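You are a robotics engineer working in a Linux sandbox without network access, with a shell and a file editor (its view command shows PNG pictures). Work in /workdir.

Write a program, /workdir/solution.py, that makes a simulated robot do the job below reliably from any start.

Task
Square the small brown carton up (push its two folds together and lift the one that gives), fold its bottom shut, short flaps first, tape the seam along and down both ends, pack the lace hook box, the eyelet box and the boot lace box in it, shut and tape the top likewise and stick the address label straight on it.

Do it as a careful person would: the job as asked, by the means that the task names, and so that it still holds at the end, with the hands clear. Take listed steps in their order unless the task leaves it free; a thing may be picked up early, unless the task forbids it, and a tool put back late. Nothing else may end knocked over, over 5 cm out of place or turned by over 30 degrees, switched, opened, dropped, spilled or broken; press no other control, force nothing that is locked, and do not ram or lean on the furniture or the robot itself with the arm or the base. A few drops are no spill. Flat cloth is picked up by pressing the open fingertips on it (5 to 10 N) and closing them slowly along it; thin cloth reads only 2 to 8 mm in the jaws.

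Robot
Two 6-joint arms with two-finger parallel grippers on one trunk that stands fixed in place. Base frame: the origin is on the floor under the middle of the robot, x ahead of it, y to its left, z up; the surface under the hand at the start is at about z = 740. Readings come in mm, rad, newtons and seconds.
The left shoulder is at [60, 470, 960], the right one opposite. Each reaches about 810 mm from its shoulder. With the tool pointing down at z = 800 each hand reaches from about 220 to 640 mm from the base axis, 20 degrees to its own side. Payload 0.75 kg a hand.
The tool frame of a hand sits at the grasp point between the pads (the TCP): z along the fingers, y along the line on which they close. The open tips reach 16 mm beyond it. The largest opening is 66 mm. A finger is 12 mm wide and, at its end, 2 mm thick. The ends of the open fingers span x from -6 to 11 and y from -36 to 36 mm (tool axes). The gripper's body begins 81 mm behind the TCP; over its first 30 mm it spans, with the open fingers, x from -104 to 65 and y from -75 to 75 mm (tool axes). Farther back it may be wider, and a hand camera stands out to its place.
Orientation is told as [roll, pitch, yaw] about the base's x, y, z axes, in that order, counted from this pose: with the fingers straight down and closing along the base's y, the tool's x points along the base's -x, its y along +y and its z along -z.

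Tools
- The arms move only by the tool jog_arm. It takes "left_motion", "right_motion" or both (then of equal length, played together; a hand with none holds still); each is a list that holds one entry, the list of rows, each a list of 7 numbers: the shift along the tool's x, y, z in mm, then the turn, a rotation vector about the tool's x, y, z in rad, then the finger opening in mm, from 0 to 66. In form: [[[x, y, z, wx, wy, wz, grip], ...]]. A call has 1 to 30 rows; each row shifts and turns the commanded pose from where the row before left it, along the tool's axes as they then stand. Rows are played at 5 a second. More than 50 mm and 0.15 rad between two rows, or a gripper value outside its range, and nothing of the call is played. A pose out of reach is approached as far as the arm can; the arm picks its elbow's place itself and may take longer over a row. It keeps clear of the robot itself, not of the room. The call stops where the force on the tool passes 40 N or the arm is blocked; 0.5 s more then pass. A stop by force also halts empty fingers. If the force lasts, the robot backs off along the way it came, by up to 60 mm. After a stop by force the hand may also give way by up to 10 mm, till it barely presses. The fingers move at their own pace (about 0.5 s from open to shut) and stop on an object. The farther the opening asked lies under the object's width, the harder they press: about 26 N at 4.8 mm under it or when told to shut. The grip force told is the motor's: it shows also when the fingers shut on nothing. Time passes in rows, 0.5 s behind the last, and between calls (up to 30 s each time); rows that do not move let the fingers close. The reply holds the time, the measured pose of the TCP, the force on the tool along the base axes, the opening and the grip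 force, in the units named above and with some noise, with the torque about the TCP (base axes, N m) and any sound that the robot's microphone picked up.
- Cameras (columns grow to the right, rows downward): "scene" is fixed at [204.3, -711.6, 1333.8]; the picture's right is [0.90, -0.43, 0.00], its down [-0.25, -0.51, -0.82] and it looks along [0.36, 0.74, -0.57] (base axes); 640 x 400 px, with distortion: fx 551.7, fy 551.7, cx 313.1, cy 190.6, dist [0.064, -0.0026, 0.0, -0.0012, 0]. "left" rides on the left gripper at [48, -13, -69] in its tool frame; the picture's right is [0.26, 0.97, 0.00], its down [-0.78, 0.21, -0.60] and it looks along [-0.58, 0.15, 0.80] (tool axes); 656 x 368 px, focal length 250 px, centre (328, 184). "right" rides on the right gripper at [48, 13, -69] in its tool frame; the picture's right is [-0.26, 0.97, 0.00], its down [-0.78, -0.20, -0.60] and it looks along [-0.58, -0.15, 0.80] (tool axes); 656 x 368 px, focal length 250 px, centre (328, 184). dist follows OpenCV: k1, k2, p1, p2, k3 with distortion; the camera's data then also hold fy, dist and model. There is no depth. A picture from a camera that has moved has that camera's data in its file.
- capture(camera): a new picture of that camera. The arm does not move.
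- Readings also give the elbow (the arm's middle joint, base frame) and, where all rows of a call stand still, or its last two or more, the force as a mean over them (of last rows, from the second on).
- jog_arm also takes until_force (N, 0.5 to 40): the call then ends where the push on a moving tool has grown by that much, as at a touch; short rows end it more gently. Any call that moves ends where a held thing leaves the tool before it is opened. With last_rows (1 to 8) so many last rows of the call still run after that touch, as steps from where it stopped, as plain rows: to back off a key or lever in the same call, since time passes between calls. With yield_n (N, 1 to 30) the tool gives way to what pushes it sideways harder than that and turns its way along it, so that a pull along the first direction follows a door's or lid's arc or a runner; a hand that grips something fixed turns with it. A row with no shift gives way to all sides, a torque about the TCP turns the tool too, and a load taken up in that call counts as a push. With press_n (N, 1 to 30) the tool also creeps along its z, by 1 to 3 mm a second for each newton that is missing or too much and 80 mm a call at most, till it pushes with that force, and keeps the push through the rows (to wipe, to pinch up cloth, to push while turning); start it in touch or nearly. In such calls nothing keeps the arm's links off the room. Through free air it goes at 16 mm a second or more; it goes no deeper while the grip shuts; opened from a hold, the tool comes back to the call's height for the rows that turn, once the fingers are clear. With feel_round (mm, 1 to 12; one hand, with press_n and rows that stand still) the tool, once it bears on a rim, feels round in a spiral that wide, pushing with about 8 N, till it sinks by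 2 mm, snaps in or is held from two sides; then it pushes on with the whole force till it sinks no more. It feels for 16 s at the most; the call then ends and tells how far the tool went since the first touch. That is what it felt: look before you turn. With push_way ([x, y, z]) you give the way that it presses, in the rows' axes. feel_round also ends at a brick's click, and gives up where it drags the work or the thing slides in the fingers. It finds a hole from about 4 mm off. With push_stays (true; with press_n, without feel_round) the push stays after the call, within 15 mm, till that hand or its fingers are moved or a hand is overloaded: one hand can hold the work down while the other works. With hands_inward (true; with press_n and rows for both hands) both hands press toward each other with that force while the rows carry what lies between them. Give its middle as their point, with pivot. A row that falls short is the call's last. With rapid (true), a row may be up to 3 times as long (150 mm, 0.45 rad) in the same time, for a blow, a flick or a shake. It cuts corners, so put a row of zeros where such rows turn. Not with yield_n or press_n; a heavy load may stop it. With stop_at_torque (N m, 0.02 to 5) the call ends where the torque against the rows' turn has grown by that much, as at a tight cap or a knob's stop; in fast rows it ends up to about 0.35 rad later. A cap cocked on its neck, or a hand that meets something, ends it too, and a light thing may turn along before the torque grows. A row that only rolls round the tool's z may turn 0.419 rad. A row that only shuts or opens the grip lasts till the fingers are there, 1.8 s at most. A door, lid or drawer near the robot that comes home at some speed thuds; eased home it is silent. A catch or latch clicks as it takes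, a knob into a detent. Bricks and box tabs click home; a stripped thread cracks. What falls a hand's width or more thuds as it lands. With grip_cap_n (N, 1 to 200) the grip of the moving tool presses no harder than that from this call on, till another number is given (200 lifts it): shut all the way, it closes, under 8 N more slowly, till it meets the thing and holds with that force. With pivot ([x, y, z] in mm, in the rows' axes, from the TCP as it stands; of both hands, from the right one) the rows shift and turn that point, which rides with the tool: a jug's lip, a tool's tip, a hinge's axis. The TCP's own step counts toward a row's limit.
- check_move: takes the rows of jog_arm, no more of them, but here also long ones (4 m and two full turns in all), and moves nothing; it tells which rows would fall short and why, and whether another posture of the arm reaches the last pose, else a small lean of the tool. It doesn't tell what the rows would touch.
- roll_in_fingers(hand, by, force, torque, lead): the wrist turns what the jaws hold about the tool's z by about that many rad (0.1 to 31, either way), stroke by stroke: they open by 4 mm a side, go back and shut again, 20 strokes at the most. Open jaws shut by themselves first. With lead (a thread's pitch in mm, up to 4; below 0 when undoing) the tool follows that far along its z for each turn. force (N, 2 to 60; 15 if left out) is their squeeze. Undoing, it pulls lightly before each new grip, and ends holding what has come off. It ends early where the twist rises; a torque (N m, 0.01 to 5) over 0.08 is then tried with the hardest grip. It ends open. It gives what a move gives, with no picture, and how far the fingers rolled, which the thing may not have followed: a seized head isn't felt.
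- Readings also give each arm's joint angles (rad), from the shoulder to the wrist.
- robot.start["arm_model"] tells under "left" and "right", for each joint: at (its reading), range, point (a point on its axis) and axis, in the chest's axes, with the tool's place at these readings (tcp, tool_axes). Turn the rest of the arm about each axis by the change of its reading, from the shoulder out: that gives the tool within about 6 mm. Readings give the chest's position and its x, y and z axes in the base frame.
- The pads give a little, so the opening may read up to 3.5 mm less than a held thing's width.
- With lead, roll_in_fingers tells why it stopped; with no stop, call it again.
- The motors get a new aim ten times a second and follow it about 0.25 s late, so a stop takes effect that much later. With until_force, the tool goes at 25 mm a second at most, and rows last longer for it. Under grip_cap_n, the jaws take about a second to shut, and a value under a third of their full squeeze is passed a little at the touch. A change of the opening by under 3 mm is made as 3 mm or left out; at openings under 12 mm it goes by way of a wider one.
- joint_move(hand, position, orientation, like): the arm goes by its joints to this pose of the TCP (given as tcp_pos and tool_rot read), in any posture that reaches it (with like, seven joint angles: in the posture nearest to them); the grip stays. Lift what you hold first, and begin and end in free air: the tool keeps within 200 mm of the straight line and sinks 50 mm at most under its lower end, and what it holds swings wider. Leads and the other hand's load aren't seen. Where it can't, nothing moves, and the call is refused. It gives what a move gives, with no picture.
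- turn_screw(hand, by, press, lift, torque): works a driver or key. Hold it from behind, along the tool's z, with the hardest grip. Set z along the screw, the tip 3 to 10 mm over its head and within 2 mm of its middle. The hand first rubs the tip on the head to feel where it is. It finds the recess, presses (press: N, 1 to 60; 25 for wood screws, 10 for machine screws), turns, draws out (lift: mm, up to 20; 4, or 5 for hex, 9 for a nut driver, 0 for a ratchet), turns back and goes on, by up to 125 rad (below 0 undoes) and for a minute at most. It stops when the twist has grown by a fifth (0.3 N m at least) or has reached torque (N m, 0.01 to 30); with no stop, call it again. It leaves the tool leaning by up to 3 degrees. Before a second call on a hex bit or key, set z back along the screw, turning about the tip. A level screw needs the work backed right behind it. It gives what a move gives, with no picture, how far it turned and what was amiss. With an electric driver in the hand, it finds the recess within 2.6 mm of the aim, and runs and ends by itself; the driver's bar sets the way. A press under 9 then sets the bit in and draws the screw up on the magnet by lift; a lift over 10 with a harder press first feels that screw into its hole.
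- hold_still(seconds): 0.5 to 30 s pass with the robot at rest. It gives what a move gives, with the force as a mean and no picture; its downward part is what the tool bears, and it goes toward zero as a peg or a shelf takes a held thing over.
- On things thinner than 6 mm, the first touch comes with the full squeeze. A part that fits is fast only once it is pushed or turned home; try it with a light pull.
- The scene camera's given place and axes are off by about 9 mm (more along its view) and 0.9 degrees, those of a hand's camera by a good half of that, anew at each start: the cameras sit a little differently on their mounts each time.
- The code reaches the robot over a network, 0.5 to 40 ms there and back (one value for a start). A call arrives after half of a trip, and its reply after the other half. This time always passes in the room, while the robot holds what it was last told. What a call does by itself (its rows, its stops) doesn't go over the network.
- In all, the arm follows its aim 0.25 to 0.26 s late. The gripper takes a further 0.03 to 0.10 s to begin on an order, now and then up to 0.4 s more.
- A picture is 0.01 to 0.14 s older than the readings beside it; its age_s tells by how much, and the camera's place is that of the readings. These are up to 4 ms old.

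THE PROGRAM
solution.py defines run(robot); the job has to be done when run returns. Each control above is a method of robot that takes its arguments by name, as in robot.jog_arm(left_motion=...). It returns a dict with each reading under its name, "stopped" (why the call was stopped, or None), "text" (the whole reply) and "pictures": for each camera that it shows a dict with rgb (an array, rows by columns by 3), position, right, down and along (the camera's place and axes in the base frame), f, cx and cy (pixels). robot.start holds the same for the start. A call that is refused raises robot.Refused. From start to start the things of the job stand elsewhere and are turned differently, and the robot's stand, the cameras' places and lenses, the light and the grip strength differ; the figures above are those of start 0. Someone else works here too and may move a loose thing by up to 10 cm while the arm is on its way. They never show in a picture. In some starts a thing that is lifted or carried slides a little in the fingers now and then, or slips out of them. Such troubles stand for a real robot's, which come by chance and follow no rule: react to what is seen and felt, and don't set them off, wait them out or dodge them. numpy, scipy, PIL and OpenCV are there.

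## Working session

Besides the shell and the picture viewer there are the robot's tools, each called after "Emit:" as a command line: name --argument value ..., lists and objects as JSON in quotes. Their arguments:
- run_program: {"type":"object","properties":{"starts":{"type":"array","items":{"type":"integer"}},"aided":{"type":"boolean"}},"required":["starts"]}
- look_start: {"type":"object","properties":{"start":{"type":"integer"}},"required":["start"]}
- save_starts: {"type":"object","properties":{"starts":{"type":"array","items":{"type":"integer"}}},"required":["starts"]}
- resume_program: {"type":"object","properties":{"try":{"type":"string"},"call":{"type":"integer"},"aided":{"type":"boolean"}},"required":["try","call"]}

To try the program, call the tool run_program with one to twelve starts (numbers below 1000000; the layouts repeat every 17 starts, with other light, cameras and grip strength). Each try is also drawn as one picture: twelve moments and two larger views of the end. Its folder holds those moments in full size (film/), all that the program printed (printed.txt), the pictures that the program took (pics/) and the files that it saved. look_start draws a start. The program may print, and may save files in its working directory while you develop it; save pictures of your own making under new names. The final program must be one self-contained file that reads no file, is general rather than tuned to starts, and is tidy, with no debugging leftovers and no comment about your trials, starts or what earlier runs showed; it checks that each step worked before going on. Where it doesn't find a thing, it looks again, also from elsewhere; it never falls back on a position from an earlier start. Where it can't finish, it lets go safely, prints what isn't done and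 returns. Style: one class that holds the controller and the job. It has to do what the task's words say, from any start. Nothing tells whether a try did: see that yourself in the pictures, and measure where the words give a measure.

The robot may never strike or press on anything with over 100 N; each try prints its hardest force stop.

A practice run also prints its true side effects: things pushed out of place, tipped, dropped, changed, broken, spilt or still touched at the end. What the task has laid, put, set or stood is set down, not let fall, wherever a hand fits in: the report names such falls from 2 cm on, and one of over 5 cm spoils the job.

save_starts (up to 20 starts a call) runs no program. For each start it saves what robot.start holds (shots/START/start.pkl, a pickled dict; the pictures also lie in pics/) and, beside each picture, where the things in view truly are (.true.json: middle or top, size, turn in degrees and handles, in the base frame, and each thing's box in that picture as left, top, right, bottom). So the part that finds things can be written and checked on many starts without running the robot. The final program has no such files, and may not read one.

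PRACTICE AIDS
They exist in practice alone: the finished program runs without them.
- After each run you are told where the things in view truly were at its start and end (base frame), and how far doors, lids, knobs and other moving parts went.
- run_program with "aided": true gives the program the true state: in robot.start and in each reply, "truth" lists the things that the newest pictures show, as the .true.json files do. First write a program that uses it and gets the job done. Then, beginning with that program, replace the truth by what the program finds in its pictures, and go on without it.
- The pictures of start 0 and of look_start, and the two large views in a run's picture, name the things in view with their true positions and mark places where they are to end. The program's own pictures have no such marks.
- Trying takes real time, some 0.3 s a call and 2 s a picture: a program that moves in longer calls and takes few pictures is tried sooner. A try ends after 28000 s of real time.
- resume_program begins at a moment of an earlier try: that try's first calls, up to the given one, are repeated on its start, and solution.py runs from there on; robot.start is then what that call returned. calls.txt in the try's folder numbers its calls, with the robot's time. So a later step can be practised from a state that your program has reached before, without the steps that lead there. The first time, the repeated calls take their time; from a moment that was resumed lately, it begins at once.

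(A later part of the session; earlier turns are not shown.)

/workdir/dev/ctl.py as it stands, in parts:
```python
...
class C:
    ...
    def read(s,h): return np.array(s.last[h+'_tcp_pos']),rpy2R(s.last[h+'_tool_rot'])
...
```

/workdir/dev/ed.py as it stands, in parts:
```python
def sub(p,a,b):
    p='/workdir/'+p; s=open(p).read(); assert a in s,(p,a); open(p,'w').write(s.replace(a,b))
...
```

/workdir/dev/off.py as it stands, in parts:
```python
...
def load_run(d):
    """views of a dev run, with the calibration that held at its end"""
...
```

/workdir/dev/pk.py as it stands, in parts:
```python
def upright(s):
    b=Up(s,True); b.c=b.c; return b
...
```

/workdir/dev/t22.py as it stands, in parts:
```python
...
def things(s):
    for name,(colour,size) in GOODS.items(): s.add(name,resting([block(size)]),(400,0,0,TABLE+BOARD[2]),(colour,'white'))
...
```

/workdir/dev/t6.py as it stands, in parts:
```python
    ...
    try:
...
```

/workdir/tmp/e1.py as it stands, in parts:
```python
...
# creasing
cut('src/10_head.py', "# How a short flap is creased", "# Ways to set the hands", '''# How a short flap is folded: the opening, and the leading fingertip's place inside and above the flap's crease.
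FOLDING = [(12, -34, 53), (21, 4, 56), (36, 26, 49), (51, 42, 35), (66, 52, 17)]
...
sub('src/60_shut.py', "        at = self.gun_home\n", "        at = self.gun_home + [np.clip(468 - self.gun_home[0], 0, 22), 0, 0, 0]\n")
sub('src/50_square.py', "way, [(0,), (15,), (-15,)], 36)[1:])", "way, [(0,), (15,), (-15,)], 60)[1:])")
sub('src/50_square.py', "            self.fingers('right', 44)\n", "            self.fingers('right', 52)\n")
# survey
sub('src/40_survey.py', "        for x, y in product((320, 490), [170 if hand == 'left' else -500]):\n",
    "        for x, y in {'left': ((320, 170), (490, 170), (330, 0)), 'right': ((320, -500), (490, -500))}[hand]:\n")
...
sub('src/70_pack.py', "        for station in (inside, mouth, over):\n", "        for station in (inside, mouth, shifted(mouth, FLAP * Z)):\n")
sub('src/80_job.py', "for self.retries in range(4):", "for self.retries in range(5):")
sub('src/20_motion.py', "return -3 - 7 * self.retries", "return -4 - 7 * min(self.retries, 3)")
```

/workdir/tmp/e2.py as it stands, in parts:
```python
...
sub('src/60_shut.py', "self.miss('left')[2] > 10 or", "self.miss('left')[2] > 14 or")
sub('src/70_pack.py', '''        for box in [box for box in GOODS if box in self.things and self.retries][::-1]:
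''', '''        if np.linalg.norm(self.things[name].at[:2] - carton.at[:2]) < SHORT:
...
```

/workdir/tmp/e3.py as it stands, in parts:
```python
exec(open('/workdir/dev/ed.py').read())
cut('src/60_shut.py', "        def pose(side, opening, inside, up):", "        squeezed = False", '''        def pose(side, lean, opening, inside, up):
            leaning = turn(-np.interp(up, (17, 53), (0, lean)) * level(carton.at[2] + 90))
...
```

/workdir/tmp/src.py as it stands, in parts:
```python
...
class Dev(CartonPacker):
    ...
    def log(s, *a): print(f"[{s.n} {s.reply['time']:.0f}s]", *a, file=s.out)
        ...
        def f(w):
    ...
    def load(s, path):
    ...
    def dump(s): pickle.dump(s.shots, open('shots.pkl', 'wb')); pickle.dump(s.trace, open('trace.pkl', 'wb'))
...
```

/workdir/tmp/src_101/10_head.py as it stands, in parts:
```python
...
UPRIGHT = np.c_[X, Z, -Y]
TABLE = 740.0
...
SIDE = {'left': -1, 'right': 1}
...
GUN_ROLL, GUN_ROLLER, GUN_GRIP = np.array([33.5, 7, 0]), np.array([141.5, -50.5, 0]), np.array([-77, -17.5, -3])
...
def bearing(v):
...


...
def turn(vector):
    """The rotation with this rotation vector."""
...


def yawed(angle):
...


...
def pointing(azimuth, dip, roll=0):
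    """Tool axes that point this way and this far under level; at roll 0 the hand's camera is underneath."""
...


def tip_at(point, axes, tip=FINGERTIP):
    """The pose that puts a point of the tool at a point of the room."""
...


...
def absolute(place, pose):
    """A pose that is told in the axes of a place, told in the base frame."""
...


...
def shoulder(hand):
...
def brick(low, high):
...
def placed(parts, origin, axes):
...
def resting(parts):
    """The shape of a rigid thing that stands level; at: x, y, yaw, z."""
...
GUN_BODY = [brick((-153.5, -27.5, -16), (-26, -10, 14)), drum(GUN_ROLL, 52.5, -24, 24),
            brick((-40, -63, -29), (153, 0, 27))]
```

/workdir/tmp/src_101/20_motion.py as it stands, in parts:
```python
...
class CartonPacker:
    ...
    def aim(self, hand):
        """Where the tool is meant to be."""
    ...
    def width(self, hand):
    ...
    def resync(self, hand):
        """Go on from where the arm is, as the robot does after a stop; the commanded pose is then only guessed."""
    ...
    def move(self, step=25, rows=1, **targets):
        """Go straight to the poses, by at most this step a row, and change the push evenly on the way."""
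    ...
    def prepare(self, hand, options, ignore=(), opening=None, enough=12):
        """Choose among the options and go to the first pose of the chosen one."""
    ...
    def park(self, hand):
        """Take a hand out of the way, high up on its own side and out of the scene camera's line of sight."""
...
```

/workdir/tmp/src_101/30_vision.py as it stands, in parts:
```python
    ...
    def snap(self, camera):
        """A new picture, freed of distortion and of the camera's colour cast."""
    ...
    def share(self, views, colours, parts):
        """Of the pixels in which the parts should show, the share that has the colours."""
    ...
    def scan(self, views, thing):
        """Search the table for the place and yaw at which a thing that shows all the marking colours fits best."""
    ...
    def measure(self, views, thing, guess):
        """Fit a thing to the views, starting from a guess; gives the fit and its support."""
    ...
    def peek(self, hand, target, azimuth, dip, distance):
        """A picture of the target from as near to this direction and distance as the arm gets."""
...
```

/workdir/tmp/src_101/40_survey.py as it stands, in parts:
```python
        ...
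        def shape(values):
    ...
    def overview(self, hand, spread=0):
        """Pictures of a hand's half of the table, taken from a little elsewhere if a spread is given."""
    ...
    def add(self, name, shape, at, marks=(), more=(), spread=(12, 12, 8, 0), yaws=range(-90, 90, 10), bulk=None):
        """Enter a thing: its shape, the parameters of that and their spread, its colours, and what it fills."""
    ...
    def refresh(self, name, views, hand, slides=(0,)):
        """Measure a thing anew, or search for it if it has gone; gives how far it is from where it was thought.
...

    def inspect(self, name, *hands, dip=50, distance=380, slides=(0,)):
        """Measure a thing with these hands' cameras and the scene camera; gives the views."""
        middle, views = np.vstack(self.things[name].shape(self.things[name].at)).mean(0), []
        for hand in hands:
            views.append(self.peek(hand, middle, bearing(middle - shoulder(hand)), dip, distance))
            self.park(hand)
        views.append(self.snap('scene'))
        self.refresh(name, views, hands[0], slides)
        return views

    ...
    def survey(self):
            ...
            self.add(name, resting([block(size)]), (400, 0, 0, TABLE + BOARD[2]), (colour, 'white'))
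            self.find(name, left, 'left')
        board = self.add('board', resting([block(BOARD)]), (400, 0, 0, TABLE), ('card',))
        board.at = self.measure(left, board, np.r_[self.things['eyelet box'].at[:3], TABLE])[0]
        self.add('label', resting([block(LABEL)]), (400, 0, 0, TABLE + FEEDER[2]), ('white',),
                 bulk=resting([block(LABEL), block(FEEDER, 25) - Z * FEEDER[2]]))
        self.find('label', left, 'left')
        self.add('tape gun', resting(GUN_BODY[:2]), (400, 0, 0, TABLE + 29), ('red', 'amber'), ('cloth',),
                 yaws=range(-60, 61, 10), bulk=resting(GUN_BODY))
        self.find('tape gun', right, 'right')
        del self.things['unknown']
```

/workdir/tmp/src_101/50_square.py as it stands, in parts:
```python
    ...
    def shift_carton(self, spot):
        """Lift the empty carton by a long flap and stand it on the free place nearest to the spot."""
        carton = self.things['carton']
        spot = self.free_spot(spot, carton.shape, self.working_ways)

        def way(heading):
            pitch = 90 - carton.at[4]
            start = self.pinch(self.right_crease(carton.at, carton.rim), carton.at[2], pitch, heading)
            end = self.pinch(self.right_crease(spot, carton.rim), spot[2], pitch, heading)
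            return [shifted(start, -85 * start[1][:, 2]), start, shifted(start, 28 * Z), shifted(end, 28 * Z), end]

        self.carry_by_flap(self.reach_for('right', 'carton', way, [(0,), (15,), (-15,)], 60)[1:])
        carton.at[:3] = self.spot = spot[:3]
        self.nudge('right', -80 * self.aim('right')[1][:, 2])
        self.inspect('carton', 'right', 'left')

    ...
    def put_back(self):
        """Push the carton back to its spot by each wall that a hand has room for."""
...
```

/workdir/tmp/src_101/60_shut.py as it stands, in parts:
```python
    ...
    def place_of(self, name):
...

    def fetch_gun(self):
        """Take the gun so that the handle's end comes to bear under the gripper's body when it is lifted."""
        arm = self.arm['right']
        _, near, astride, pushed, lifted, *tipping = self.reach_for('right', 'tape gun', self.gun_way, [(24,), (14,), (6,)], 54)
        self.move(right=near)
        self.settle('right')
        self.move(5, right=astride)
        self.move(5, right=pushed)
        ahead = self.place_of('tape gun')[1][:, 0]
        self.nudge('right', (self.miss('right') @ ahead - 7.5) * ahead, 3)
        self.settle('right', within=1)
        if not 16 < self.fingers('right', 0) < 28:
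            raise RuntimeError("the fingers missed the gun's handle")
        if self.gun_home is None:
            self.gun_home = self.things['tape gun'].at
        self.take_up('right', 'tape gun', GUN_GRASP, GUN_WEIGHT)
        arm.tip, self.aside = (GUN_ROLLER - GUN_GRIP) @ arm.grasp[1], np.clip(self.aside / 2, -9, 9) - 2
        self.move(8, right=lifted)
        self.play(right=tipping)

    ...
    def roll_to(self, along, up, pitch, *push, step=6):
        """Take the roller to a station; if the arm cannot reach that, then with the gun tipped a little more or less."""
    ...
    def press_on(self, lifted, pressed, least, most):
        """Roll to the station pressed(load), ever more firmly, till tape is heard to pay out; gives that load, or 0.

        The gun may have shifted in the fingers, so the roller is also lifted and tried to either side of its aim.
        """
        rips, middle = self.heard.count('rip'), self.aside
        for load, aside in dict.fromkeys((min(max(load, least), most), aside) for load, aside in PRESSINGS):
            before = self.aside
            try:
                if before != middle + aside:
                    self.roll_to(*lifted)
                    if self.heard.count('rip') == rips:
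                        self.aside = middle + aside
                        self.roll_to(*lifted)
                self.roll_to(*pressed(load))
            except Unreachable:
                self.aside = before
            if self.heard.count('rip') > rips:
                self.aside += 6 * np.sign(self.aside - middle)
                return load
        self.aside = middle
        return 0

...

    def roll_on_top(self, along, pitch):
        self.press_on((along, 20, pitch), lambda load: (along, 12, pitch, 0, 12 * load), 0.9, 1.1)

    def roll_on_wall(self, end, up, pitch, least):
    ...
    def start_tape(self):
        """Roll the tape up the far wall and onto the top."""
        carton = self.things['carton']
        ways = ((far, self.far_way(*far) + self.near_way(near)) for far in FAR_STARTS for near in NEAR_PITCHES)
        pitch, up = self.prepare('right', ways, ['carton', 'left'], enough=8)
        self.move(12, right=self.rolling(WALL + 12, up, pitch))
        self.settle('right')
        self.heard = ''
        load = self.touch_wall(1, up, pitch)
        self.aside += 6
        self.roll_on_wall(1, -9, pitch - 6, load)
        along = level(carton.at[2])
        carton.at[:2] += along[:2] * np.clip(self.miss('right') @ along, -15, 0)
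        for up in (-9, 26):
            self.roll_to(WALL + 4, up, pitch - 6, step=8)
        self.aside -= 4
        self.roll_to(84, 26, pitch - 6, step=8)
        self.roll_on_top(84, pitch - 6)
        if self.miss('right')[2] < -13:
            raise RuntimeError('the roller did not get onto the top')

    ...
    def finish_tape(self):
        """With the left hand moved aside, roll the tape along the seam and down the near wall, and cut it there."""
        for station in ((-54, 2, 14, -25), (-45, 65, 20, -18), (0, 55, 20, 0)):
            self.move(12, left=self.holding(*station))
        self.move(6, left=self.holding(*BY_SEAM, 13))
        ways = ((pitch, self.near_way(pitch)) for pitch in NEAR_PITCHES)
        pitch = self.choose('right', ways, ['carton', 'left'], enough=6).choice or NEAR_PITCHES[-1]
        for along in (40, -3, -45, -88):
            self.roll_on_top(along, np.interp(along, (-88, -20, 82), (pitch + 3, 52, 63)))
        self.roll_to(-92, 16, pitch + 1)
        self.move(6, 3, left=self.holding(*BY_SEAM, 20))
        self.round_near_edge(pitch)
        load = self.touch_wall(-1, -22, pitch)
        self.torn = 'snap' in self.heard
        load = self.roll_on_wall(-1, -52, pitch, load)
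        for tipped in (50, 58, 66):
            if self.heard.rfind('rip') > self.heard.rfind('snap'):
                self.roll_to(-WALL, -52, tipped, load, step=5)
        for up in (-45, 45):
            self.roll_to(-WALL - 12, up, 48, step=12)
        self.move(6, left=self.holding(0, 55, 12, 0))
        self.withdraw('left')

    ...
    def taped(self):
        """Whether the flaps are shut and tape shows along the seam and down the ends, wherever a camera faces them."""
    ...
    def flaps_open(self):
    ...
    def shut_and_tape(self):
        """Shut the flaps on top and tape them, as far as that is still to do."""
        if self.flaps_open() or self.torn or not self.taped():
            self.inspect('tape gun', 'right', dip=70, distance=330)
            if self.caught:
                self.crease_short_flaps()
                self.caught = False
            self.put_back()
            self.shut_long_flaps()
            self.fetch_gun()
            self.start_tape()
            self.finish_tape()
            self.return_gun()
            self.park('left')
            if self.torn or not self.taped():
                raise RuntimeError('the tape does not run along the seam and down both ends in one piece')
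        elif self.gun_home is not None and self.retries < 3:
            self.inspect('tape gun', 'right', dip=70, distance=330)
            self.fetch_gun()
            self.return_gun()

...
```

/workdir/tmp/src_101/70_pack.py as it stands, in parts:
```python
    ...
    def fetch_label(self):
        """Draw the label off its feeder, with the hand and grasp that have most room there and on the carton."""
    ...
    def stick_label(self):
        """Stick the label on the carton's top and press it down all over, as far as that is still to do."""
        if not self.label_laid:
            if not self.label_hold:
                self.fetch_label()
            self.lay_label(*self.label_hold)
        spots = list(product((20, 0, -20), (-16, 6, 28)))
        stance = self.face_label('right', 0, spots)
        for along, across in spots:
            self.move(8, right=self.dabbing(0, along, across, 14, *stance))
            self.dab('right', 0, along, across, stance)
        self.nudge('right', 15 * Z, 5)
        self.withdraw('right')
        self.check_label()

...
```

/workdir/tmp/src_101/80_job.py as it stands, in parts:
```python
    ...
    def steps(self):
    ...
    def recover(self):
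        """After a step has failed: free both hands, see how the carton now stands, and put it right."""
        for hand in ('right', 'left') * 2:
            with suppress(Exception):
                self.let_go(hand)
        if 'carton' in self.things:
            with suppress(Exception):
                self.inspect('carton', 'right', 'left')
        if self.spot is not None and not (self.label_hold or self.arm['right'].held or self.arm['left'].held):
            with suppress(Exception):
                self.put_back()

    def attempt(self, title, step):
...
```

View /workdir/tmp/v.png

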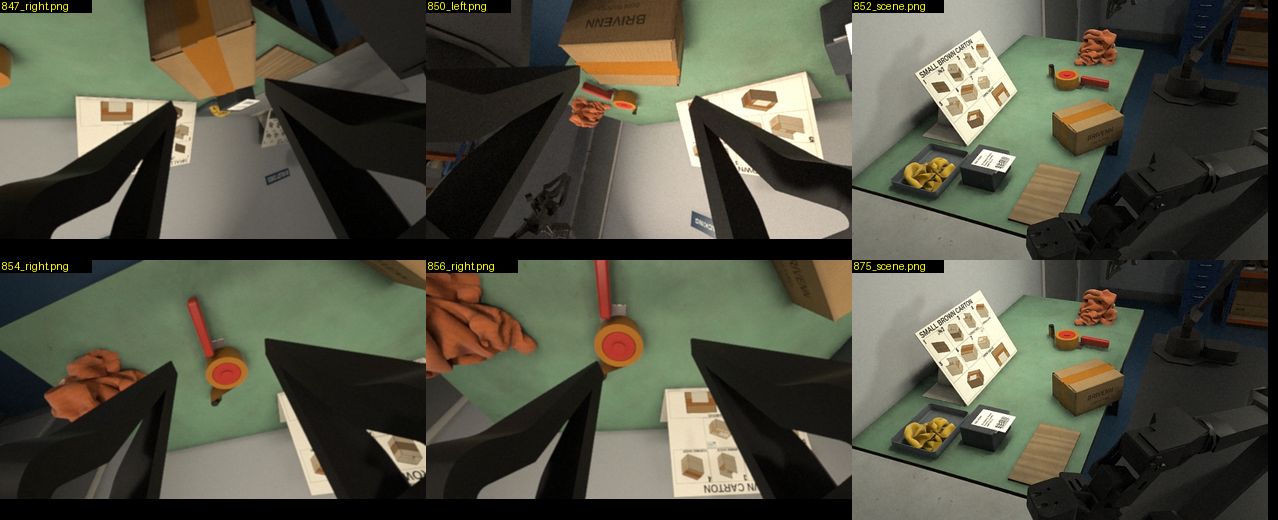

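```bash
cd /workdir && ls -t dev/*.py | head -30; grep -l "shots.pkl" dev/*.py | head -20; cat dev/off.py 2>/dev/null | head -50; cat dev/pic.py; cat dev/j3.py
```

```text
dev/t70.py
dev/t61.py
dev/t60.py
dev/harness.py
dev/t59.py
dev/t58.py
dev/j8.py
dev/t57.py
dev/t56.py
dev/t55.py
dev/t54.py
dev/t53.py
dev/t52.py
dev/t51.py
dev/t50.py
dev/t49.py
dev/ends.py
dev/t48.py
dev/t47.py
dev/t46.py
dev/t22.py
dev/t45.py
dev/j5.py
dev/mock.py
dev/t44.py
dev/t6.py
dev/t43.py
dev/t42.py
dev/t41.py
dev/t40.py
dev/harness.py
dev/off.py
dev/t11.py
dev/t22.py
dev/t34.py
dev/t38.py
dev/t49.py
dev/t57.py
dev/t58.py
import pickle,glob,time,sys,numpy as np,cv2
np.set_printoptions(precision=1,suppress=True,linewidth=220)
src=''.join(open(f).read() for f in sorted(glob.glob('/workdir/src/[1-8]*.py')))
exec(compile(src,'SRC','exec'),globals())
class Replay:
    class Refused(Exception): pass
    def __init__(s,start): s.start=start
    def capture(s,camera): return s.next
def replay(s,reply):
    s.robot.next=reply; return s.snap(next(iter(reply['pictures'])))
def overlay(s,view,rgb,parts,colours=None,reach=3):
    im=rgb.copy(); o=s.outlines(view,s.lens(view),parts); m=s.silhouette(view,o)
    if colours: 
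        e=s.evidence(view,colours); im=(im*0.7+np.stack([np.clip(e,0,1),0*e,np.clip(-e,0,1)],2)*60).astype(np.uint8)
    im[(m-cv2.erode(m,np.ones((3,3),np.uint8)))>0]=(255,255,0); return im
def sheet(ims,c=3,out='/workdir/tmp/v.png',k=1):
    h=max(i.shape[0] for i in ims); w=max(i.shape[1] for i in ims); W=np.zeros((h*((len(ims)+c-1)//c),w*c,3),np.uint8)
    for j,i in enumerate(ims): W[j//c*h:j//c*h+i.shape[0],j%c*w:j%c*w+i.shape[1]]=i
    cv2.imwrite(out,cv2.resize(W[...,::-1],None,fx=k,fy=k,interpolation=cv2.INTER_AREA))
def load_run(d):
    """views of a dev run, with the calibration that held at its end"""
    S=pickle.load(open(d+'/shots.pkl','rb')); F=sorted(glob.glob(d+'/pics/*.png'),key=lambda f:int(f.split('/')[-1].split('_')[0]))[-len(S):]
    s=CartonPacker(Replay(S[0]['reply'])); s.nominal=S[-1]['nominal']; s.mount=S[-1]['mount']; V=[]
    for h in SIDE: s.arm[h].offset=S[-1]['off'][h]
    for x,f in zip(S,F):
        assert x['cam'] in f.split('/')[-1],(x['cam'],f)
        rgb=cv2.imread(f)[...,::-1].copy(); s.reply=x['reply']; v=replay(s,{'pictures':{x['cam']:{**x['pic'],'rgb':rgb}}}); v.rgb=rgb; v.T=x['T']; v.shot=x; V.append(v)
    return s,V
def classes(v):
    pal={'mat':(60,140,90),'card':(190,140,80),'white':(230,230,230),'red':(255,0,0),'amber':(255,150,0),'yellow':(255,255,0),'green':(0,255,0),'blue':(0,0,255),'cloth':(255,0,255)}
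    k=np.argmin([np.min([np.linalg.norm(v.chroma-np.float32(c),axis=2) for c in cs],0) for cs in COLOURS.values()],0)
    return (np.array([pal.get(n,(0,255,255)) for n in COLOURS])[k]*np.clip((v.bright-32)/22,0,1)[...,None]).astype(np.uint8)
import sys,glob,os
sys.path.insert(0,'/workdir/dev'); from sheet import sheet
# pic.py RUN cols scale idx...   (idx as in the log's measure lists)
d=glob.glob('/workdir/runs/'+sys.argv[1]+'*')[0]
F=sorted([f for f in glob.glob(d+'/pics/*.png') if not os.path.basename(f).startswith('000_')],key=lambda f:int(os.path.basename(f).split('_')[0]))
sheet([F[int(i)] for i in sys.argv[4:]],'/workdir/tmp/v.png',int(sys.argv[2]),float(sys.argv[3]))
STOP = os.environ.get('X', None) or open('/workdir/tmp/stop').read().strip()
NAMES = 'survey room square stand short crease1 shift1 tape1 turn shift2 pack0 pack1 pack2 crease2 tape2 label'.split()
def steps(s): return [(n, f) for n, (_, f) in zip(NAMES, s.steps())]
def key(r): return '%.1f_%.0f_%.0f' % (r['time'], r['left_tcp_pos'][0] * 10, r['right_tcp_pos'][1] * 10)
def job(s):
    S = steps(s); names = [n for n, _ in S]; first = 0
    if s.robot.start['time'] > 1:
        f = min(glob.glob('/workdir/tmp/ck/*.pkl'), key=lambda f: np.abs(np.array(os.path.basename(f).split('_')[:3], float) - np.array(key(s.robot.start).split('_'), float)) @ [1, 1, 1] - os.path.getmtime(f) * 1e-7)
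        s.load(f); first = names.index(f[:-4].split('_')[-1]) + 1; s.log('LOADED', f)
    for name, fn in S[first:]:
        def step():
            s.stage = name; s.log('=====', name)
            try: fn()
            except Exception as e:
                s.log("TROUBLE", name, e if isinstance(e, RuntimeError) else repr(e) + traceback.format_exc()[-300:], '@' + '>'.join(f.name for f in traceback.extract_tb(e.__traceback__)[1:6] if f.name not in ('follow', 'play'))); s.dump(); raise
        if not s.attempt(name, step): s.log('GAVE UP', name); break
        s.wait(0.5); s.save('/workdir/tmp/ck/' + key(s.reply) + '_' + name); s.dump()
        if name == STOP: break
```

```bash
cd /workdir && cat > dev/t71.py <<'E'
exec(open('/workdir/dev/off.py').read())
UP=placed(GUN_BODY[:2],0,turn(-7*Y)@UPRIGHT)
for run,sets in [('100_start214',[(64,65),(66,67),(68,69,70,71,72)]),('101_start223',[(75,76),(78,79)]),('101_start228',[(138,139),(140,141)]),('101_start225',[(127,128)]),('101_start231',[(102,103),(104,105)]),('100_start219',[(106,107)]),('100_start220',[(73,74)])]:
    s,V=load_run('/workdir/runs/'+run)
    for idx in sets:
        views=[V[i] for i in idx]; t=views[-1].T['red tape gun']; out=f"{run} {[v.camera[0] for v in views]} T {t['centre']} {t['yaw']} {t['tilt']}"
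        for nm,parts,z in (('lie',GUN_BODY[:2],29),('up',UP,47)):
            g=s.add('g',resting(parts),(400,0,0,TABLE+z),('red','amber'),('cloth',),yaws=range(-180,180,10))
            at,sup=s.measure(views,g,s.scan(views,g)); out+=f"\n    {nm} {at[:3]} sup {sup:.2f} sh {s.share(views,g.colours,g.shape(at)):.2f}"
        print(out)
E
time python3 dev/t71.py
```

```text
100_start214 ['r', 's'] T [546.0, -800.0, 789.0] 99.0 90
    lie [ 469.5 -780.3  143.6] sup 0.27 sh 0.91
    up [ 459.4 -767.  -213.9] sup 0.19 sh 0.93
100_start214 ['r', 'r'] T [546.0, -800.0, 789.0] 99.0 90
    lie [ 558.2 -795.3  -10.6] sup 0.19 sh 0.86
    up [ 560.9 -788.8  104.1] sup 0.55 sh 0.91
100_start214 ['r', 'r', 'l', 'l', 'l'] T [546.0, -800.0, 789.0] 99.0 90
    lie [ 397.2 -799.5  179.1] sup 0.08 sh 0.93
    up [ 560.8 -790.4  102.3] sup 0.57 sh 0.91
101_start223 ['r', 's'] T [495.0, -546.0, 788.0] -33.0 67
    lie [ 546.7 -597.3  113.9] sup 0.53 sh 0.96
    up [ 536.5 -592.8  135.4] sup 0.26 sh 0.95
101_start223 ['r', 'r'] T [495.0, -546.0, 788.0] -33.0 67
    lie [ 490.9 -551.2  -34.9] sup 0.33 sh 0.84
    up [ 485.7 -553.5  -28.6] sup 0.46 sh 0.92
101_start228 ['r', 's'] T [435.0, -449.0, 786.0] 5.0 90
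    lie [ 460.8 -723.6 -139.8] sup 0.10 sh 0.91
    up [ 160. -800. -180.] sup 0.00 sh 0.00
101_start228 ['r', 'r'] T [435.0, -449.0, 786.0] 5.0 90
    lie [ 455.7 -430.3    7. ] sup 0.45 sh 0.67
    up [ 443.9 -445.9    5.7] sup 0.79 sh 0.84
101_start225 ['r', 's'] T [446.0, -514.0, 769.0] -3.0 0
    lie [ 516.7 -527.6  132.8] sup 0.64 sh 0.94
    up [ 513.6 -527.7  155.2] sup 0.25 sh 0.89
101_start231 ['r', 's'] T [519.0, -365.0, 769.0] -74.0 0
    lie [ 531.2 -361.2  -71.6] sup 0.74 sh 0.95
    up [ 527.6 -364.8  -65.9] sup 0.34 sh 0.89
101_start231 ['r', 'l'] T [519.0, -365.0, 769.0] -74.0 0
    lie [ 533.3 -360.6  -72.9] sup 0.70 sh 0.92
    up [ 514.9 -361.3  -78.8] sup 0.44 sh 0.80
100_start219 ['r', 's'] T [487.0, -500.0, 769.0] -55.0 0
    lie [ 499.9 -498.4  -54.5] sup 0.80 sh 0.94
    up [ 490.2 -508.9  -46. ] sup 0.26 sh 0.87
100_start220 ['r', 's'] T [450.0, -494.0, 769.0] -17.0 0
    lie [ 458.4 -488.1  -16. ] sup 0.90 sh 0.96
    up [ 455.8 -495.9  -13.2] sup 0.47 sh 0.94
real	0m36.346s
user	0m34.625s
sys	0m1.809s
```

```bash
cd /workdir && cp -r src tmp/src_101b && python3 - <<'E'
exec(open('/workdir/dev/ed.py').read())
sub('src/10_head.py','''            brick((-40, -63, -29), (153, 0, 27))]
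''','''            brick((-40, -63, -29), (153, 0, 27))]


def fallen_gun(at):
    """at: x, y, yaw, and how far the gun is rolled from its side toward upright."""
    parts = placed(GUN_BODY[:2], 0, yawed(at[2]) @ turn(-at[3] / 13 * Y) @ turn(at[3] * X))
    return [part + np.r_[at[:2], TABLE + 3 - np.vstack(parts)[:, 2].min()] for part in parts]
''')
sub('src/60_shut.py','''    def fetch_gun(self):
''','''    def look_for_gun(self):
        """See where the gun lies. One that has slipped may stand upright; it is then pushed over onto its side."""
        gun = self.things['tape gun']
        if self.gun_home is not None:
            views = self.overview('right', 25 * (self.retries > 1))
            views += self.inspect_from(np.r_[gun.at[:2], gun.at[3]], ['right'], 70, 330)
            poses = [Record(**{**vars(gun), 'shape': fallen_gun, 'spread': (12, 12, 8, 12), 'at': np.r_[0, 0, 0, roll]})
                     for roll in (0, 65, 90)]
            at, _ = max((self.measure(views, pose, self.scan(views, pose)) for pose in poses), key=lambda fit: fit[1])
            gun.at = np.r_[at[:3], gun.at[3]]
            if at[3] > 30:
                self.topple_gun()
        self.inspect('tape gun', 'right', dip=70, distance=330)

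    def topple_gun(self):
        """Sweep the shut fingers through the upper part of the standing gun's roll, just higher than a lying gun."""
        gun, place = self.things['tape gun'], self.place_of('tape gun')

        def way(*stance):
            stations = (-75, 110), (-75, 43), (55, 43), (45, 130)
            return [absolute(place, tip_at(np.r_[GUN_ROLL[0], at], pointing(*stance))) for at in stations]

        ways = ((stance, way(*stance)) for stance in product((90, 45, 0, 135), (70, 85, 55)))
        for station in way(*self.prepare('right', ways, ['tape gun'], 0))[1:]:
            self.move(8, right=station)
        gun.at[:2] += 55 * place[1][:2, 1]

    def fetch_gun(self):
''')
sub('src/60_shut.py','''        if self.flaps_open() or self.torn or not self.taped():
            self.inspect('tape gun', 'right', dip=70, distance=330)
''','''        if self.flaps_open() or self.torn or not self.taped():
            self.look_for_gun()
''')
sub('src/60_shut.py','''        elif self.gun_home is not None and self.retries < 3:
            self.inspect('tape gun', 'right', dip=70, distance=330)
''','''        elif self.gun_home is not None and self.retries < 4:
            self.look_for_gun()
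''')
sub('src/40_survey.py','''    def inspect(self, name, *hands, dip=50, distance=380, slides=(0,)):
        """Measure a thing with these hands' cameras and the scene camera; gives the views."""
        middle, views = np.vstack(self.things[name].shape(self.things[name].at)).mean(0), []
        for hand in hands:
            views.append(self.peek(hand, middle, bearing(middle - shoulder(hand)), dip, distance))
            self.park(hand)
        views.append(self.snap('scene'))
        self.refresh(name, views, hands[0], slides)
''','''    def views_of(self, name, hands, dip, distance):
        """Pictures of a thing's last known place, from these hands' cameras and the scene camera."""
        middle, views = np.vstack(self.things[name].shape(self.things[name].at)).mean(0), []
        for hand in hands:
            views.append(self.peek(hand, middle, bearing(middle - shoulder(hand)), dip, distance))
            self.park(hand)
        return views + [self.snap('scene')]

    def inspect(self, name, *hands, dip=50, distance=380, slides=(0,)):
        """Measure a thing with these hands' cameras and the scene camera; gives the views."""
        views = self.views_of(name, hands, dip, distance)
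        self.refresh(name, views, hands[0], slides)
''')
sub('src/60_shut.py','''            views = self.overview('right', 25 * (self.retries > 1))
            views += self.inspect_from(np.r_[gun.at[:2], gun.at[3]], ['right'], 70, 330)
''','''            views = self.overview('right', 25 * (self.retries > 1)) + self.views_of('tape gun', ['right'], 70, 330)
''')
sub('src/40_survey.py',"yaws=range(-60, 61, 10), bulk","yaws=range(-80, 81, 10), bulk")
# anti-snap
sub('src/60_shut.py','''        The gun may have shifted in the fingers, so the roller is also lifted and tried to either side of its aim.
        """''','''        The gun may have shifted in the fingers, so the roller is also lifted and set down to either side of its aim.
        """''')
sub('src/60_shut.py','''                        self.roll_to(*lifted)
                self.roll_to(*pressed(load))
''','''                        self.roll_to(*lifted)
                    if lifted[0] != pressed(load)[0]:
                        self.roll_to(lifted[0], *pressed(load)[1:])
                self.roll_to(*pressed(load))
''')
sub('src/60_shut.py','''    def roll_on_top(self, along, pitch):
        self.press_on((along, 20, pitch), lambda''','''    def roll_on_top(self, along, pitch):
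        """Roll to this place on the top; a new try begins farther back, since a long loose stretch of tape tears."""
        self.press_on((min(along + 36, 84), 20, pitch), lambda''')
sub('src/60_shut.py','''        self.aside -= 4
        self.roll_to(84, 26''','''        self.roll_to(84, 26''')
sub('src/60_shut.py','''        for along in (40, -3, -45, -88):
''','''        drift = 2.3 if self.things['carton'].shape is upturned_carton else 0.5
        for along in (40, -3, -45, -88):
            self.aside -= drift  # the flaps slope toward the hand that holds them down, most on the empty carton
''')
sub('src/80_job.py','''            with suppress(Exception):
                self.put_back()
''','''            with suppress(Exception):
                self.put_back()
                carton = self.things['carton']
                if np.linalg.norm(carton.at[:2] - self.spot[:2]) > 40 and carton.at[4] < 45:
                    self.shift_carton(self.spot)
''')
sub('src/50_square.py','"""Lift the empty carton by a long flap','"""Lift the carton by a long flap')
sub('src/70_pack.py','''            if not self.label_hold:
                self.fetch_label()
''','''            if not self.label_hold:
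                self.inspect('carton', 'right', 'left', dip=65)
                self.fetch_label()
''')
E
cat > dev/t71.py <<'E'
exec(open('/workdir/dev/off.py').read())
for run,sets in [('100_start214',[(64,65,66,67)]),('101_start223',[(75,76,78,79)]),('101_start228',[(138,139,140,141)]),('101_start225',[(127,128)]),('101_start231',[(102,103,104)]),('100_start219',[(106,107)]),('100_start220',[(73,74)])]:
    s,V=load_run('/workdir/runs/'+run)
    for idx in sets:
        views=[V[i] for i in idx]; t=views[-1].T['red tape gun']; out=f"{run} {[v.camera[0] for v in views]} T {t['centre']} {t['yaw']} {t['tilt']}"
        for roll in (0,65,90):
            g=s.add('g',fallen_gun,(0,0,0,roll),('red','amber'),('cloth',),(12,12,8,12),yaws=range(-80,81,10))
            at,sup=s.measure(views,g,s.scan(views,g)); out+=f"\n    {at} sup {sup:.2f} sh {s.share(views,g.colours,g.shape(at)):.2f}"
        print(out)
E
time python3 dev/t71.py; cat dev/mall.sh
```

```text
100_start214 ['r', 's', 'r', 'r'] T [546.0, -800.0, 789.0] 99.0 90
    [ 531.9 -801.5   -9.3   11.2] sup 0.15 sh 0.84
    [ 513.8 -777.4   20.9   71.5] sup 0.19 sh 0.79
    [ 523.4 -773.1   25.9   75. ] sup 0.16 sh 0.80
101_start223 ['r', 's', 'r', 'r'] T [495.0, -546.0, 788.0] -33.0 67
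    [ 490.1 -551.   -37.    24.3] sup 0.46 sh 0.90
    [ 484.2 -555.8  -34.2   66.6] sup 0.92 sh 0.97
    [ 484.2 -555.8  -34.2   66.6] sup 0.92 sh 0.97
101_start228 ['r', 's', 'r', 'r'] T [435.0, -449.0, 786.0] 5.0 90
    [ 449.9 -448.9   -3.    12.6] sup 0.24 sh 0.59
    [ 442.9 -445.1    6.7   90. ] sup 0.89 sh 0.86
    [ 442.9 -445.1    6.7   90. ] sup 0.89 sh 0.86
101_start225 ['r', 's'] T [446.0, -514.0, 769.0] -3.0 0
    [ 454.3 -513.2   -1.6    3.2] sup 0.72 sh 0.95
    [ 454.3 -513.2   -1.6    3.2] sup 0.72 sh 0.95
    [ 453.3 -514.6   -1.3   53.4] sup 0.40 sh 0.83
101_start231 ['r', 's', 'r'] T [519.0, -365.0, 769.0] -74.0 0
    [ 532.4 -360.7  -73.6    2.5] sup 0.72 sh 0.95
    [ 532.5 -360.7  -73.6    2.5] sup 0.72 sh 0.95
    [ 532.4 -360.7  -73.6    2.5] sup 0.72 sh 0.95
100_start219 ['r', 's'] T [487.0, -500.0, 769.0] -55.0 0
    [ 500.1 -498.   -54.9    2.1] sup 0.82 sh 0.95
    [ 492.4 -504.4  -51.9   72.7] sup 0.45 sh 0.86
    [ 492.4 -504.5  -51.8   72.7] sup 0.45 sh 0.86
100_start220 ['r', 's'] T [450.0, -494.0, 769.0] -17.0 0
    [ 458.  -488.3  -15.8    2.4] sup 0.91 sh 0.95
    [ 455.3 -494.3  -14.1   67.8] sup 0.52 sh 0.89
    [ 455.1 -495.3  -14.6   70.7] sup 0.54 sh 0.91
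#!/bin/bash
cd /workdir; (python3 dev/t6.py 0 2 4 6 8 10 12 14 16 > tmp/m1.txt &  python3 dev/t6.py 1 3 5 7 9 11 13 15 > tmp/m2.txt; wait); cat tmp/m1.txt tmp/m2.txt | sort -n | cut -c1-${W:-330}
real	0m31.702s
user	0m30.866s
sys	0m1.257s
```

```bash
cd /workdir && python3 - <<'E'
exec(open('/workdir/dev/ed.py').read())
sub('src/60_shut.py','''            at, _ = max((self.measure(views, pose, self.scan(views, pose)) for pose in poses), key=lambda fit: fit[1])
            gun.at = np.r_[at[:3], gun.at[3]]
            if at[3] > 30:
                self.topple_gun()
''','''            at, support = max((self.measure(views, pose, self.scan(views, pose)) for pose in poses), key=lambda fit: fit[1])
            if support > 0.45:
                gun.at = np.r_[at[:3], gun.at[3]]
                if at[3] > 30:
                    self.topple_gun()
''')
E
for r in 223 224 228; do grep "SAVED\|TROUBLE" runs/101_start$r/log.txt | grep -B1 -m2 "TROUBLE.*\(left the tool\|no room\)" | cut -c1-120; done; grep "^453 \|^619 \|^939 " runs/101_start22[348]/calls.txt; grep -n "SAVED" runs/101_start228/log.txt | tail -1; grep SAVED runs/101_start223/log.txt | head -7 | tail -1; sed -n 448,456p runs/101_start223/calls.txt; cat dev/b.sh
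```

```text
[345 756s] TROUBLE tape1 the tape does not run along the seam and down both ends in one piece @shut_and_tape
[453 947s] TROUBLE tape1 the move was stopped (stopped in row 10 (right hand): the held thing left the tool; the command
[590 1112s] SAVED /workdir/tmp/ck/1112.1_3683_-1822_pack2 call 590
[619 1161s] TROUBLE crease2 there is no room for the right hand @crease_short_flaps>fold_short_flap>prepare
[638 1198s] TROUBLE crease2 there is no room for the right hand @crease_short_flaps>fold_short_flap>prepare
[564 1268s] SAVED /workdir/tmp/ck/1267.9_3752_-6904_shift2 call 564
[580 1292s] TROUBLE pack0 the move was stopped (stopped in row 5 (left hand): the held thing left the tool; the commande
--
[845 1766s] SAVED /workdir/tmp/ck/1766.0_3726_-6940_crease2 call 845
[939 1937s] TROUBLE tape2 the move was stopped (stopped in row 12 (right hand): the held thing left the tool; the comman
runs/101_start223/calls.txt:453 947.4 s jog_arm
runs/101_start223/calls.txt:619 1373.7 s jog_arm
runs/101_start223/calls.txt:939 1965.7 s capture
runs/101_start224/calls.txt:453 910.6 s jog_arm
runs/101_start224/calls.txt:619 1161.2 s capture
runs/101_start228/calls.txt:453 1003.2 s jog_arm
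runs/101_start228/calls.txt:619 1358.3 s jog_arm
runs/101_start228/calls.txt:939 1937.4 s jog_arm
626:[845 1766s] SAVED /workdir/tmp/ck/1766.0_3726_-6940_crease2 call 845
[253 601s] SAVED /workdir/tmp/ck/601.4_3674_-7024_shift1 call 253
448 933.4 s jog_arm
449 934.5 s jog_arm
450 936.3 s jog_arm
451 943.2 s jog_arm
452 944.4 s jog_arm
453 947.4 s jog_arm
454 949.2 s jog_arm
455 950.0 s joint_move
456 953.1 s jog_arm
#!/bin/bash
# build a dev solution: src + harness + job file
cd /workdir; cat src/[1-8]*.py dev/harness.py "$@" > solution.py; python3 -c "import ast;ast.parse(open('solution.py').read())"
```

```bash
cd /workdir && W=200 dev/mall.sh
```

```text
0 ok drag[-45. -27.] B[10. 30.  4.] U[ 389. -150.   25.] T[0. 0. 0.] P[300.   0.   0. 740.] P[300.   0.   0. 740.] P[300.   0.   0. 740.] 1160s cpu12
1 ok drag[-12.   3.] B[0. 0. 0.] U[ 379. -170.   29.] T[0. 0. 0.] P[300.   0.   0. 740.] P[300.   0.   0. 740.] P[300.   0.   0. 740.] 1150s cpu10
2 ok drag[ -7. -18.] B[0. 0. 0.] U[ 369. -180.   25.] T[0. 0. 0.] P[300.   0.   0. 740.] P[300.   0.   0. 740.] P[300.   0.   0. 740.] 1136s cpu12
3 ok drag[-25.  37.] B[0. 0. 0.] U[ 369. -180.   25.] T[0. 0. 0.] P[300.   0.   0. 740.] P[300.   0.   0. 740.] P[300.   0.   0. 740.] 1236s cpu12
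4 ok drag[-11.   1.] B[0. 0. 0.] U[ 369. -230.   25.] T[0. 0. 0.] P[300.   0.   0. 749.] P[300.   0.   0. 749.] 1217s cpu23
5 ok drag[-0. -1.] B[0. 0. 0.] U[ 389. -210.   25.] T[0. 0. 0.] P[327.  33.   4. 779.] P[327.  33.   4. 779.] 1093s cpu12
6 ok drag[-6. 27.] B[0. 0. 0.] U[ 369. -180.   25.] T[0. 0. 0.] P[300.   0.   0. 740.] P[300.   0.   0. 740.] P[300.   0.   0. 740.] 1179s cpu10
7 ok drag[-10. -30.] B[0. 0. 0.] U[ 379. -170.   29.] T[0. 0. 0.] P[300.   0.   0. 740.] P[300.   0.   0. 740.] P[300.   0.   0. 740.] 1228s cpu13
8 ok drag[ 0. -1.] B[0. 0. 0.] U[ 369. -180.   25.] T[0. 0. 0.] P[300.   0.   0. 740.] P[300.   0.   0. 740.] P[300.   0.   0. 740.] 1197s cpu9
9 ok drag[-18.  20.] B[0. 0. 0.] U[ 369. -180.   25.] T[0. 0. 0.] P[300.   0.   0. 740.] P[300.   0.   0. 740.] P[300.   0.   0. 740.] 1212s cpu12
10 ok drag[ 20. -17.] B[0. 0. 0.] U[ 369. -220.   25.] T[0. 0. 0.] P[327.  26.  -1. 779.] P[327.  26.  -1. 779.] 1127s cpu14
11 ok drag[-3.  9.] B[20. 20.  4.] turn_over:r2(tape gun#12/s27@39/40) U[ 389. -160.   25.] T[0. 0. 0.] P[300.   0.   0. 740.] P[300.   0.   0. 740.] P[300.   0.   0. 740.] 1208s cpu35
12 ok drag[-38. -11.] B[0. 0. 0.] U[ 369. -180.   25.] T[0. 0. 0.] P[393.  49.   0. 779.] P[393.  49.   0. 779.] P[360.  40.   0. 749.] 1146s cpu10
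13 ok drag[-10. -33.] B[0. 0. 0.] U[ 379. -170.   29.] T[0. 0. 0.] P[300.   0.   0. 740.] P[345.  80.   1. 779.] P[300.  80.   0. 749.] 1155s cpu14
14 ok drag[-0. -1.] B[0. 0. 0.] U[ 359. -220.   25.] T[0. 0. 0.] P[300.  20.   0. 749.] P[300.  20.   0. 749.] 1174s cpu14
15 ok drag[-52.  53.] B[0. 0. 0.] U[ 369. -180.   25.] T[0. 0. 0.] P[320.   0.   0. 740.] P[320.   0.   0. 740.] P[320.  20.   0. 740.] 1236s cpu12
16 ok drag[-52.  21.] B[ 10. -20.   0.] U[ 369. -200.   25.] T[-50. -20.   4.] P[376.  51.  13. 781.] face_flaps:l3(mast#2/s3@2/9) 1106s cpu15
```

```bash
cd /workdir && cat > dev/j9.py <<'E'
NAMES = 'survey room square stand short crease1 shift1 tape1 turn shift2 pack0 pack1 pack2 crease2 tape2 label'.split()
def job(s):
    t = s.robot.start['time']
    ck, at, todo = min([(947.4, '601.4_3674_-7024_shift1', (369, -178, 49, 88, 90, 90, 90, 90), ['tape1']),
        (1937.4, '1766.0_3726_-6940_crease2', (364, -186, 50, 91, 90, 90, 90, 90), ['tape2']),
        (1161.2, '1112.1_3683_-1822_pack2', (419.8, -90.9, 55.6, 92.6, 0, 8, 2, 36), ['crease2', 'tape2', 'label'])], key=lambda c: abs(c[0] - t))[1:]
    s.load('/workdir/tmp/ck/' + ck + '.pkl'); s.things['carton'].at = np.array(at, float)
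    s.things['tape gun'].yaws = range(-80, 81, 10)
    for h in SIDE: s.resync(h); s.arm[h].grip = s.width(h) if s.width(h) > 25 else 0.0
    if len(todo) == 1: s.gun_home = s.things['tape gun'].at
    s.recover()
    for name, (_, fn) in zip(NAMES, s.steps()):
        def step():
            s.stage = name; s.log('=====', name)
            try: fn()
            except Exception as e:
                s.log("TROUBLE", name, e if isinstance(e, RuntimeError) else repr(e) + traceback.format_exc()[-300:], '@' + '>'.join(f.name for f in traceback.extract_tb(e.__traceback__)[1:6] if f.name not in ('follow', 'play'))); s.dump(); raise
        if name in todo and not s.attempt(name, step): s.log('GAVE UP', name); break
E
dev/b.sh dev/j9.py
```

```text
(no output)
```

Emit:
resume_program --try "101_start223" --call 453 --aided true

```text
start 223: the program ran to its end; ended at 1067 s after 66 calls; force stops 0; side effects: none; picture: runs/102_start223/film.png
truly, at the start (base frame, mm): small brown carton middle [422.0, -148.0, 742.0], turned -95.0 degrees; lace hook box middle [377.0, 133.0, 766.0], turned 98.0 degrees; small brown carton inside top [378.0, -144.0, 814.0], turned -95.0 degrees; eyelet box middle [365.0, 219.0, 765.0], turned 98.0 degrees; boot lace box middle [353.0, 302.0, 764.0], turned 98.0 degrees; address label middle [516.0, 83.0, 815.0], turned -82.0 degrees; goods board middle [365.0, 217.0, 744.0], turned 98.0 degrees; small brown carton back bottom flap middle [324.0, -280.0, 751.0], turned to 0.0 degrees (shut 90.0, open 0.0); small brown carton back wall middle [410.0, -288.0, 751.0], turned to 178.0 degrees (shut 90.0, open 0.0); small brown carton front bottom flap middle [336.0, -141.0, 742.0], turned to -0.0 degrees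 (shut 90.0, open 0.0); small brown carton left bottom flap middle [342.0, -111.0, 748.0], turned to 0.0 degrees (shut 90.0, open 0.0); small brown carton left wall middle [425.0, -118.0, 748.0], turned to 2.0 degrees (shut 90.0, open 0.0); small brown carton right bottom flap middle [325.0, -310.0, 744.0], turned to -0.0 degrees (shut 90.0, open 0.0); small brown carton right wall middle [407.0, -318.0, 744.0], turned to 2.0 degrees (shut 90.0, open 0.0); small brown carton back top flap middle [496.0, -295.0, 751.0], turned to 0.0 degrees (shut 90.0, open 0.0); small brown carton front top flap middle [508.0, -156.0, 742.0], turned to -0.0 degrees (shut 90.0, open 0.0)
truly, at the end (base frame, mm): small brown carton middle [320.0, -121.0, 861.0], turned -131.0 degrees; lace hook box middle [377.0, 133.0, 766.0], turned 98.0 degrees; small brown carton inside top [375.0, -168.0, 906.0], turned -131.0 degrees; eyelet box middle [365.0, 219.0, 765.0], turned 98.0 degrees; boot lace box middle [353.0, 302.0, 764.0], turned 98.0 degrees; address label middle [516.0, 83.0, 815.0], turned -82.0 degrees; red tape gun middle [500.0, -589.0, 769.0], turned -20.0 degrees; small brown carton right wall middle [306.0, -247.0, 861.0], turned to 87.5 degrees (shut 90.0, open 0.0); small brown carton right top flap middle [306.0, -247.0, 779.0], turned to -0.0 degrees (shut 90.0, open 0.0); small brown carton back wall middle [425.0, -219.0, 861.0], turned to 92.5 degrees (shut 90.0, open 0.0); small brown carton back top flap middle [425.0, -219.0, 775.0], turned to 0.5 degrees (shut 90.0, open 0.0); small brown carton right bottom flap middle [331.0, -221.0, 908.0], turned to 90.5 degrees (shut 90.0, open 0.0); small brown carton back bottom flap middle [398.0, -196.0, 912.0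], turned to 90.2 degrees (shut 90.0, open 0.0); orange t-shirt middle [456.0, -948.0, 784.0], its own corners (two of the hem, then the upper outer ends) [[550.0, -939.0, 744.0], [446.0, -967.0, 742.0], [537.0, -819.0, 752.0], [525.0, -1007.0, 741.0]], the middle of its top edge [346.0, -915.0, 744.0], 12% lying open; edge fence middle [543.0, 502.0, 769.0], turned -180.0 degrees; striker plate middle [543.0, 564.0, 765.0], turned -180.0 degrees
truly, parts that move: small brown carton back bottom flap turns from 90 (shut) to 0 (open) degrees: 0 at the start, -19 to 90.5 on the way, 90.2 at the end; small brown carton back wall turns from 90 (shut) to 0 (open) degrees: 178 at the start, 45 to 178 on the way, 92.5 at the end; small brown carton front bottom flap turns from 90 (shut) to 0 (open) degrees: -0 at the start, -0 to 90.4 on the way, 90.4 at the end; small brown carton left bottom flap turns from 90 (shut) to 0 (open) degrees: 0 at the start, 0 to 151 on the way, 91.5 at the end; small brown carton left wall turns from 90 (shut) to 0 (open) degrees: 2 at the start, 2 to 135 on the way, 87.5 at the end; small brown carton right bottom flap turns from 90 (shut) to 0 (open) degrees: -0 at the start, -0 to 149.3 on the way, 90.5 at the end; small brown carton right wall turns from 90 (shut) to 0 (open) degrees: 2 at the start, 2 to 135 on the way, 87.5 at the end; small brown carton back top flap turns from 90 (shut) to 0 (open) degrees: 0 at the start, -0.7 to 2.1 on the way, 0.5 at the end
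```

```bash
cd /workdir; d=$(ls -td runs/* | head -1); echo $d; grep -v "settle\|fingers" $d/log.txt | cut -c1-220 | head -50
```

```text
runs/102_start223
[272 988s]   measure carton [0, 1, 2] from [ 369. -178.   49.   88.   90.   90.   90.   90.] to [ 369.1 -178.1   49.    88.    90.    90.    90.    90. ] sup 0.88 sh 0.99 TRUE [ 372.1 -170.3  861. ] -131.0 tilt 90 W 87.5
[272 988s] ===== tape1
[279 1004s]   measure carton [3, 4, 5] from [ 369.1 -178.1   49.    88.    90.    90.    90.    90. ] to [ 369.3 -178.5   49.5   87.1   90.    90.    90.    72.1] sup 0.81 sh 0.99 TRUE [ 372.1 -170.3  861. ] -131.0 tilt 
[287 1014s]   measure ('red', 'amber', 'cloth') [6, 7, 8, 9] from [ 495. -555.  -30.    0.] to [ 494.9 -556.1  -34.    -5.9] sup 0.50 sh 0.94 TRUE [495.0, -546.0, 788.0] -33.0 tilt 67
[287 1014s]   measure ('red', 'amber', 'cloth') [6, 7, 8, 9] from [ 480. -555.  -30.   65.] to [ 484.2 -555.8  -33.8   67.3] sup 0.90 sh 0.97 TRUE [495.0, -546.0, 788.0] -33.0 tilt 67
[287 1014s]   measure ('red', 'amber', 'cloth') [6, 7, 8, 9] from [ 480. -550.  -20.   90.] to [ 484.2 -555.8  -33.8   67.3] sup 0.90 sh 0.97 TRUE [495.0, -546.0, 788.0] -33.0 tilt 67
[287 1014s]   choose right (90, 70) room 62 [-31.  21.  95.  22.  64. -97.] 0.0s
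[289 1020s]    .topple_gun:1575  R tip[469.9 -635.1 810.8] m[-0.3 1.6 -1.2] F[2 -2 4] 
[290 1024s]    .topple_gun:1575  R tip[543.3 -529.5 810.3] m[0.7 -0.7 -1.7] F[-14  2  1] 
[291 1027s]    .topple_gun:1575  R tip[536.4 -536.9 897.3] m[-0.7 0.2 -1.7] F[-2 1 -8] 
[295 1032s]   measure tape gun [10, 11] from [ 514.8 -510.1  -33.8  769. ] to [ 517.2 -510.7  -30.   769. ] sup 0.70 sh 0.91 TRUE [524.0, -501.0, 769.0] -29.0 tilt 0
[295 1032s]   choose right (24,) room 11 [ 19.  14. 146.  64. -44. -22.] 0.0s
[297 1036s]   measure tape gun [12] from [ 517.2 -510.7  -30.   769. ] to [ 514.4 -510.7  -28.5  769. ] sup 0.72 sh 0.94 TRUE [524.0, -501.0, 769.0] -29.0 tilt 0
[298 1038s]    .fetch_gun:1582  R tip[443 -490.5 765.3] m[0.9 0.9 -0.4] F[-6 -1 8] 
[299 1039s]    .fetch_gun:1584  R tip[445.2 -494.2 752.5] m[-0.4 -0.9 -1.3] F[-6 0 9] 
[300 1040s]    .fetch_gun:1585  R tip[464.8 -502.2 753.4] m[-0.2 1.6 -0.4] F[-9 0 7] 
[301 1042s]    .fetch_gun:1587  R tip[456.1 -500.4 752.1] m[-1.5 -0.6 -1.7] F[6 -0 -3] 
[306 1047s]    .fetch_gun:1595  R tip[625.1 -626.9 796.6] m[1.6 0.5 0.6] F[ 6  1 -16] w21.6 g32.4 ROLLER[-164 -490.2 -125.3] turned[0.8 1.7 0.7] axle[-1 57.3] 
[307 1052s]    .fetch_gun:1596  R tip[535.8 -658  824 ] m[3.3 1.8 3.4] F[ 0  2 -14] w21.6 g33.2 ROLLER[-237.1 -445.5 -91.8] turned[-0.1 2.6 -0.1] axle[-55.3 11.9] 
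[309 1058s]    .return_gun:1744  R tip[606.4 -691.6 797.9] m[0.1 -0.1 1.9] F[-4 2 6] w21.6 g32.8 ROLLER[-227 -520.1 -135.9] turned[0.6 4.2 0.3] axle[0.3 57.2] 
[310 1059s]    .set_down:515  R tip[607.3 -690.8 795.3] m[1 0.6 2.3] F[-4 2 7] w21.6 g33.7 ROLLER[-226.3 -520.9 -138.9] turned[0.8 4.2 0 ] axle[0.3 57.2] 
[314 1062s]    .set_down:518  R tip[606.5 -690.4 786.9] m[0.1 1 1.9] F[-4 2 6] w21.6 g32.8 ROLLER[-227 -520.1 -145.9] turned[1 4 -0] axle[0.3 57.2] 
[315 1063s]    .set_down:518  R tip[608.4 -690.3 786.8] m[2 1.1 5.8] F[-4 3 7] w21.6 g33.2 ROLLER[-225.4 -521.1 -145 ] turned[-0.6 3.8 0.2] axle[1.6 57.2] 
[316 1064s]    .set_down:520  R tip[607.7 -692.1 787.1] m[1.4 -0.6 3.1] F[ 3 -2 -19] w21.6 g32.8 ROLLER[-227.1 -521.6 -146.9] turned[0.9 4.2 0.1] axle[0.3 57.2] 
[318 1066s]    .return_gun:1748  R tip[419.7 -580.3 766.9] m[-2.3 -0.2 -0.4] F[6 -2 4] 
[319 1067s]    .return_gun:1749  R tip[418 -579.3 840.1] m[-2.1 0.1 -0.3] F[ 6 -2 -11] 
[319 1067s] END real 127
```

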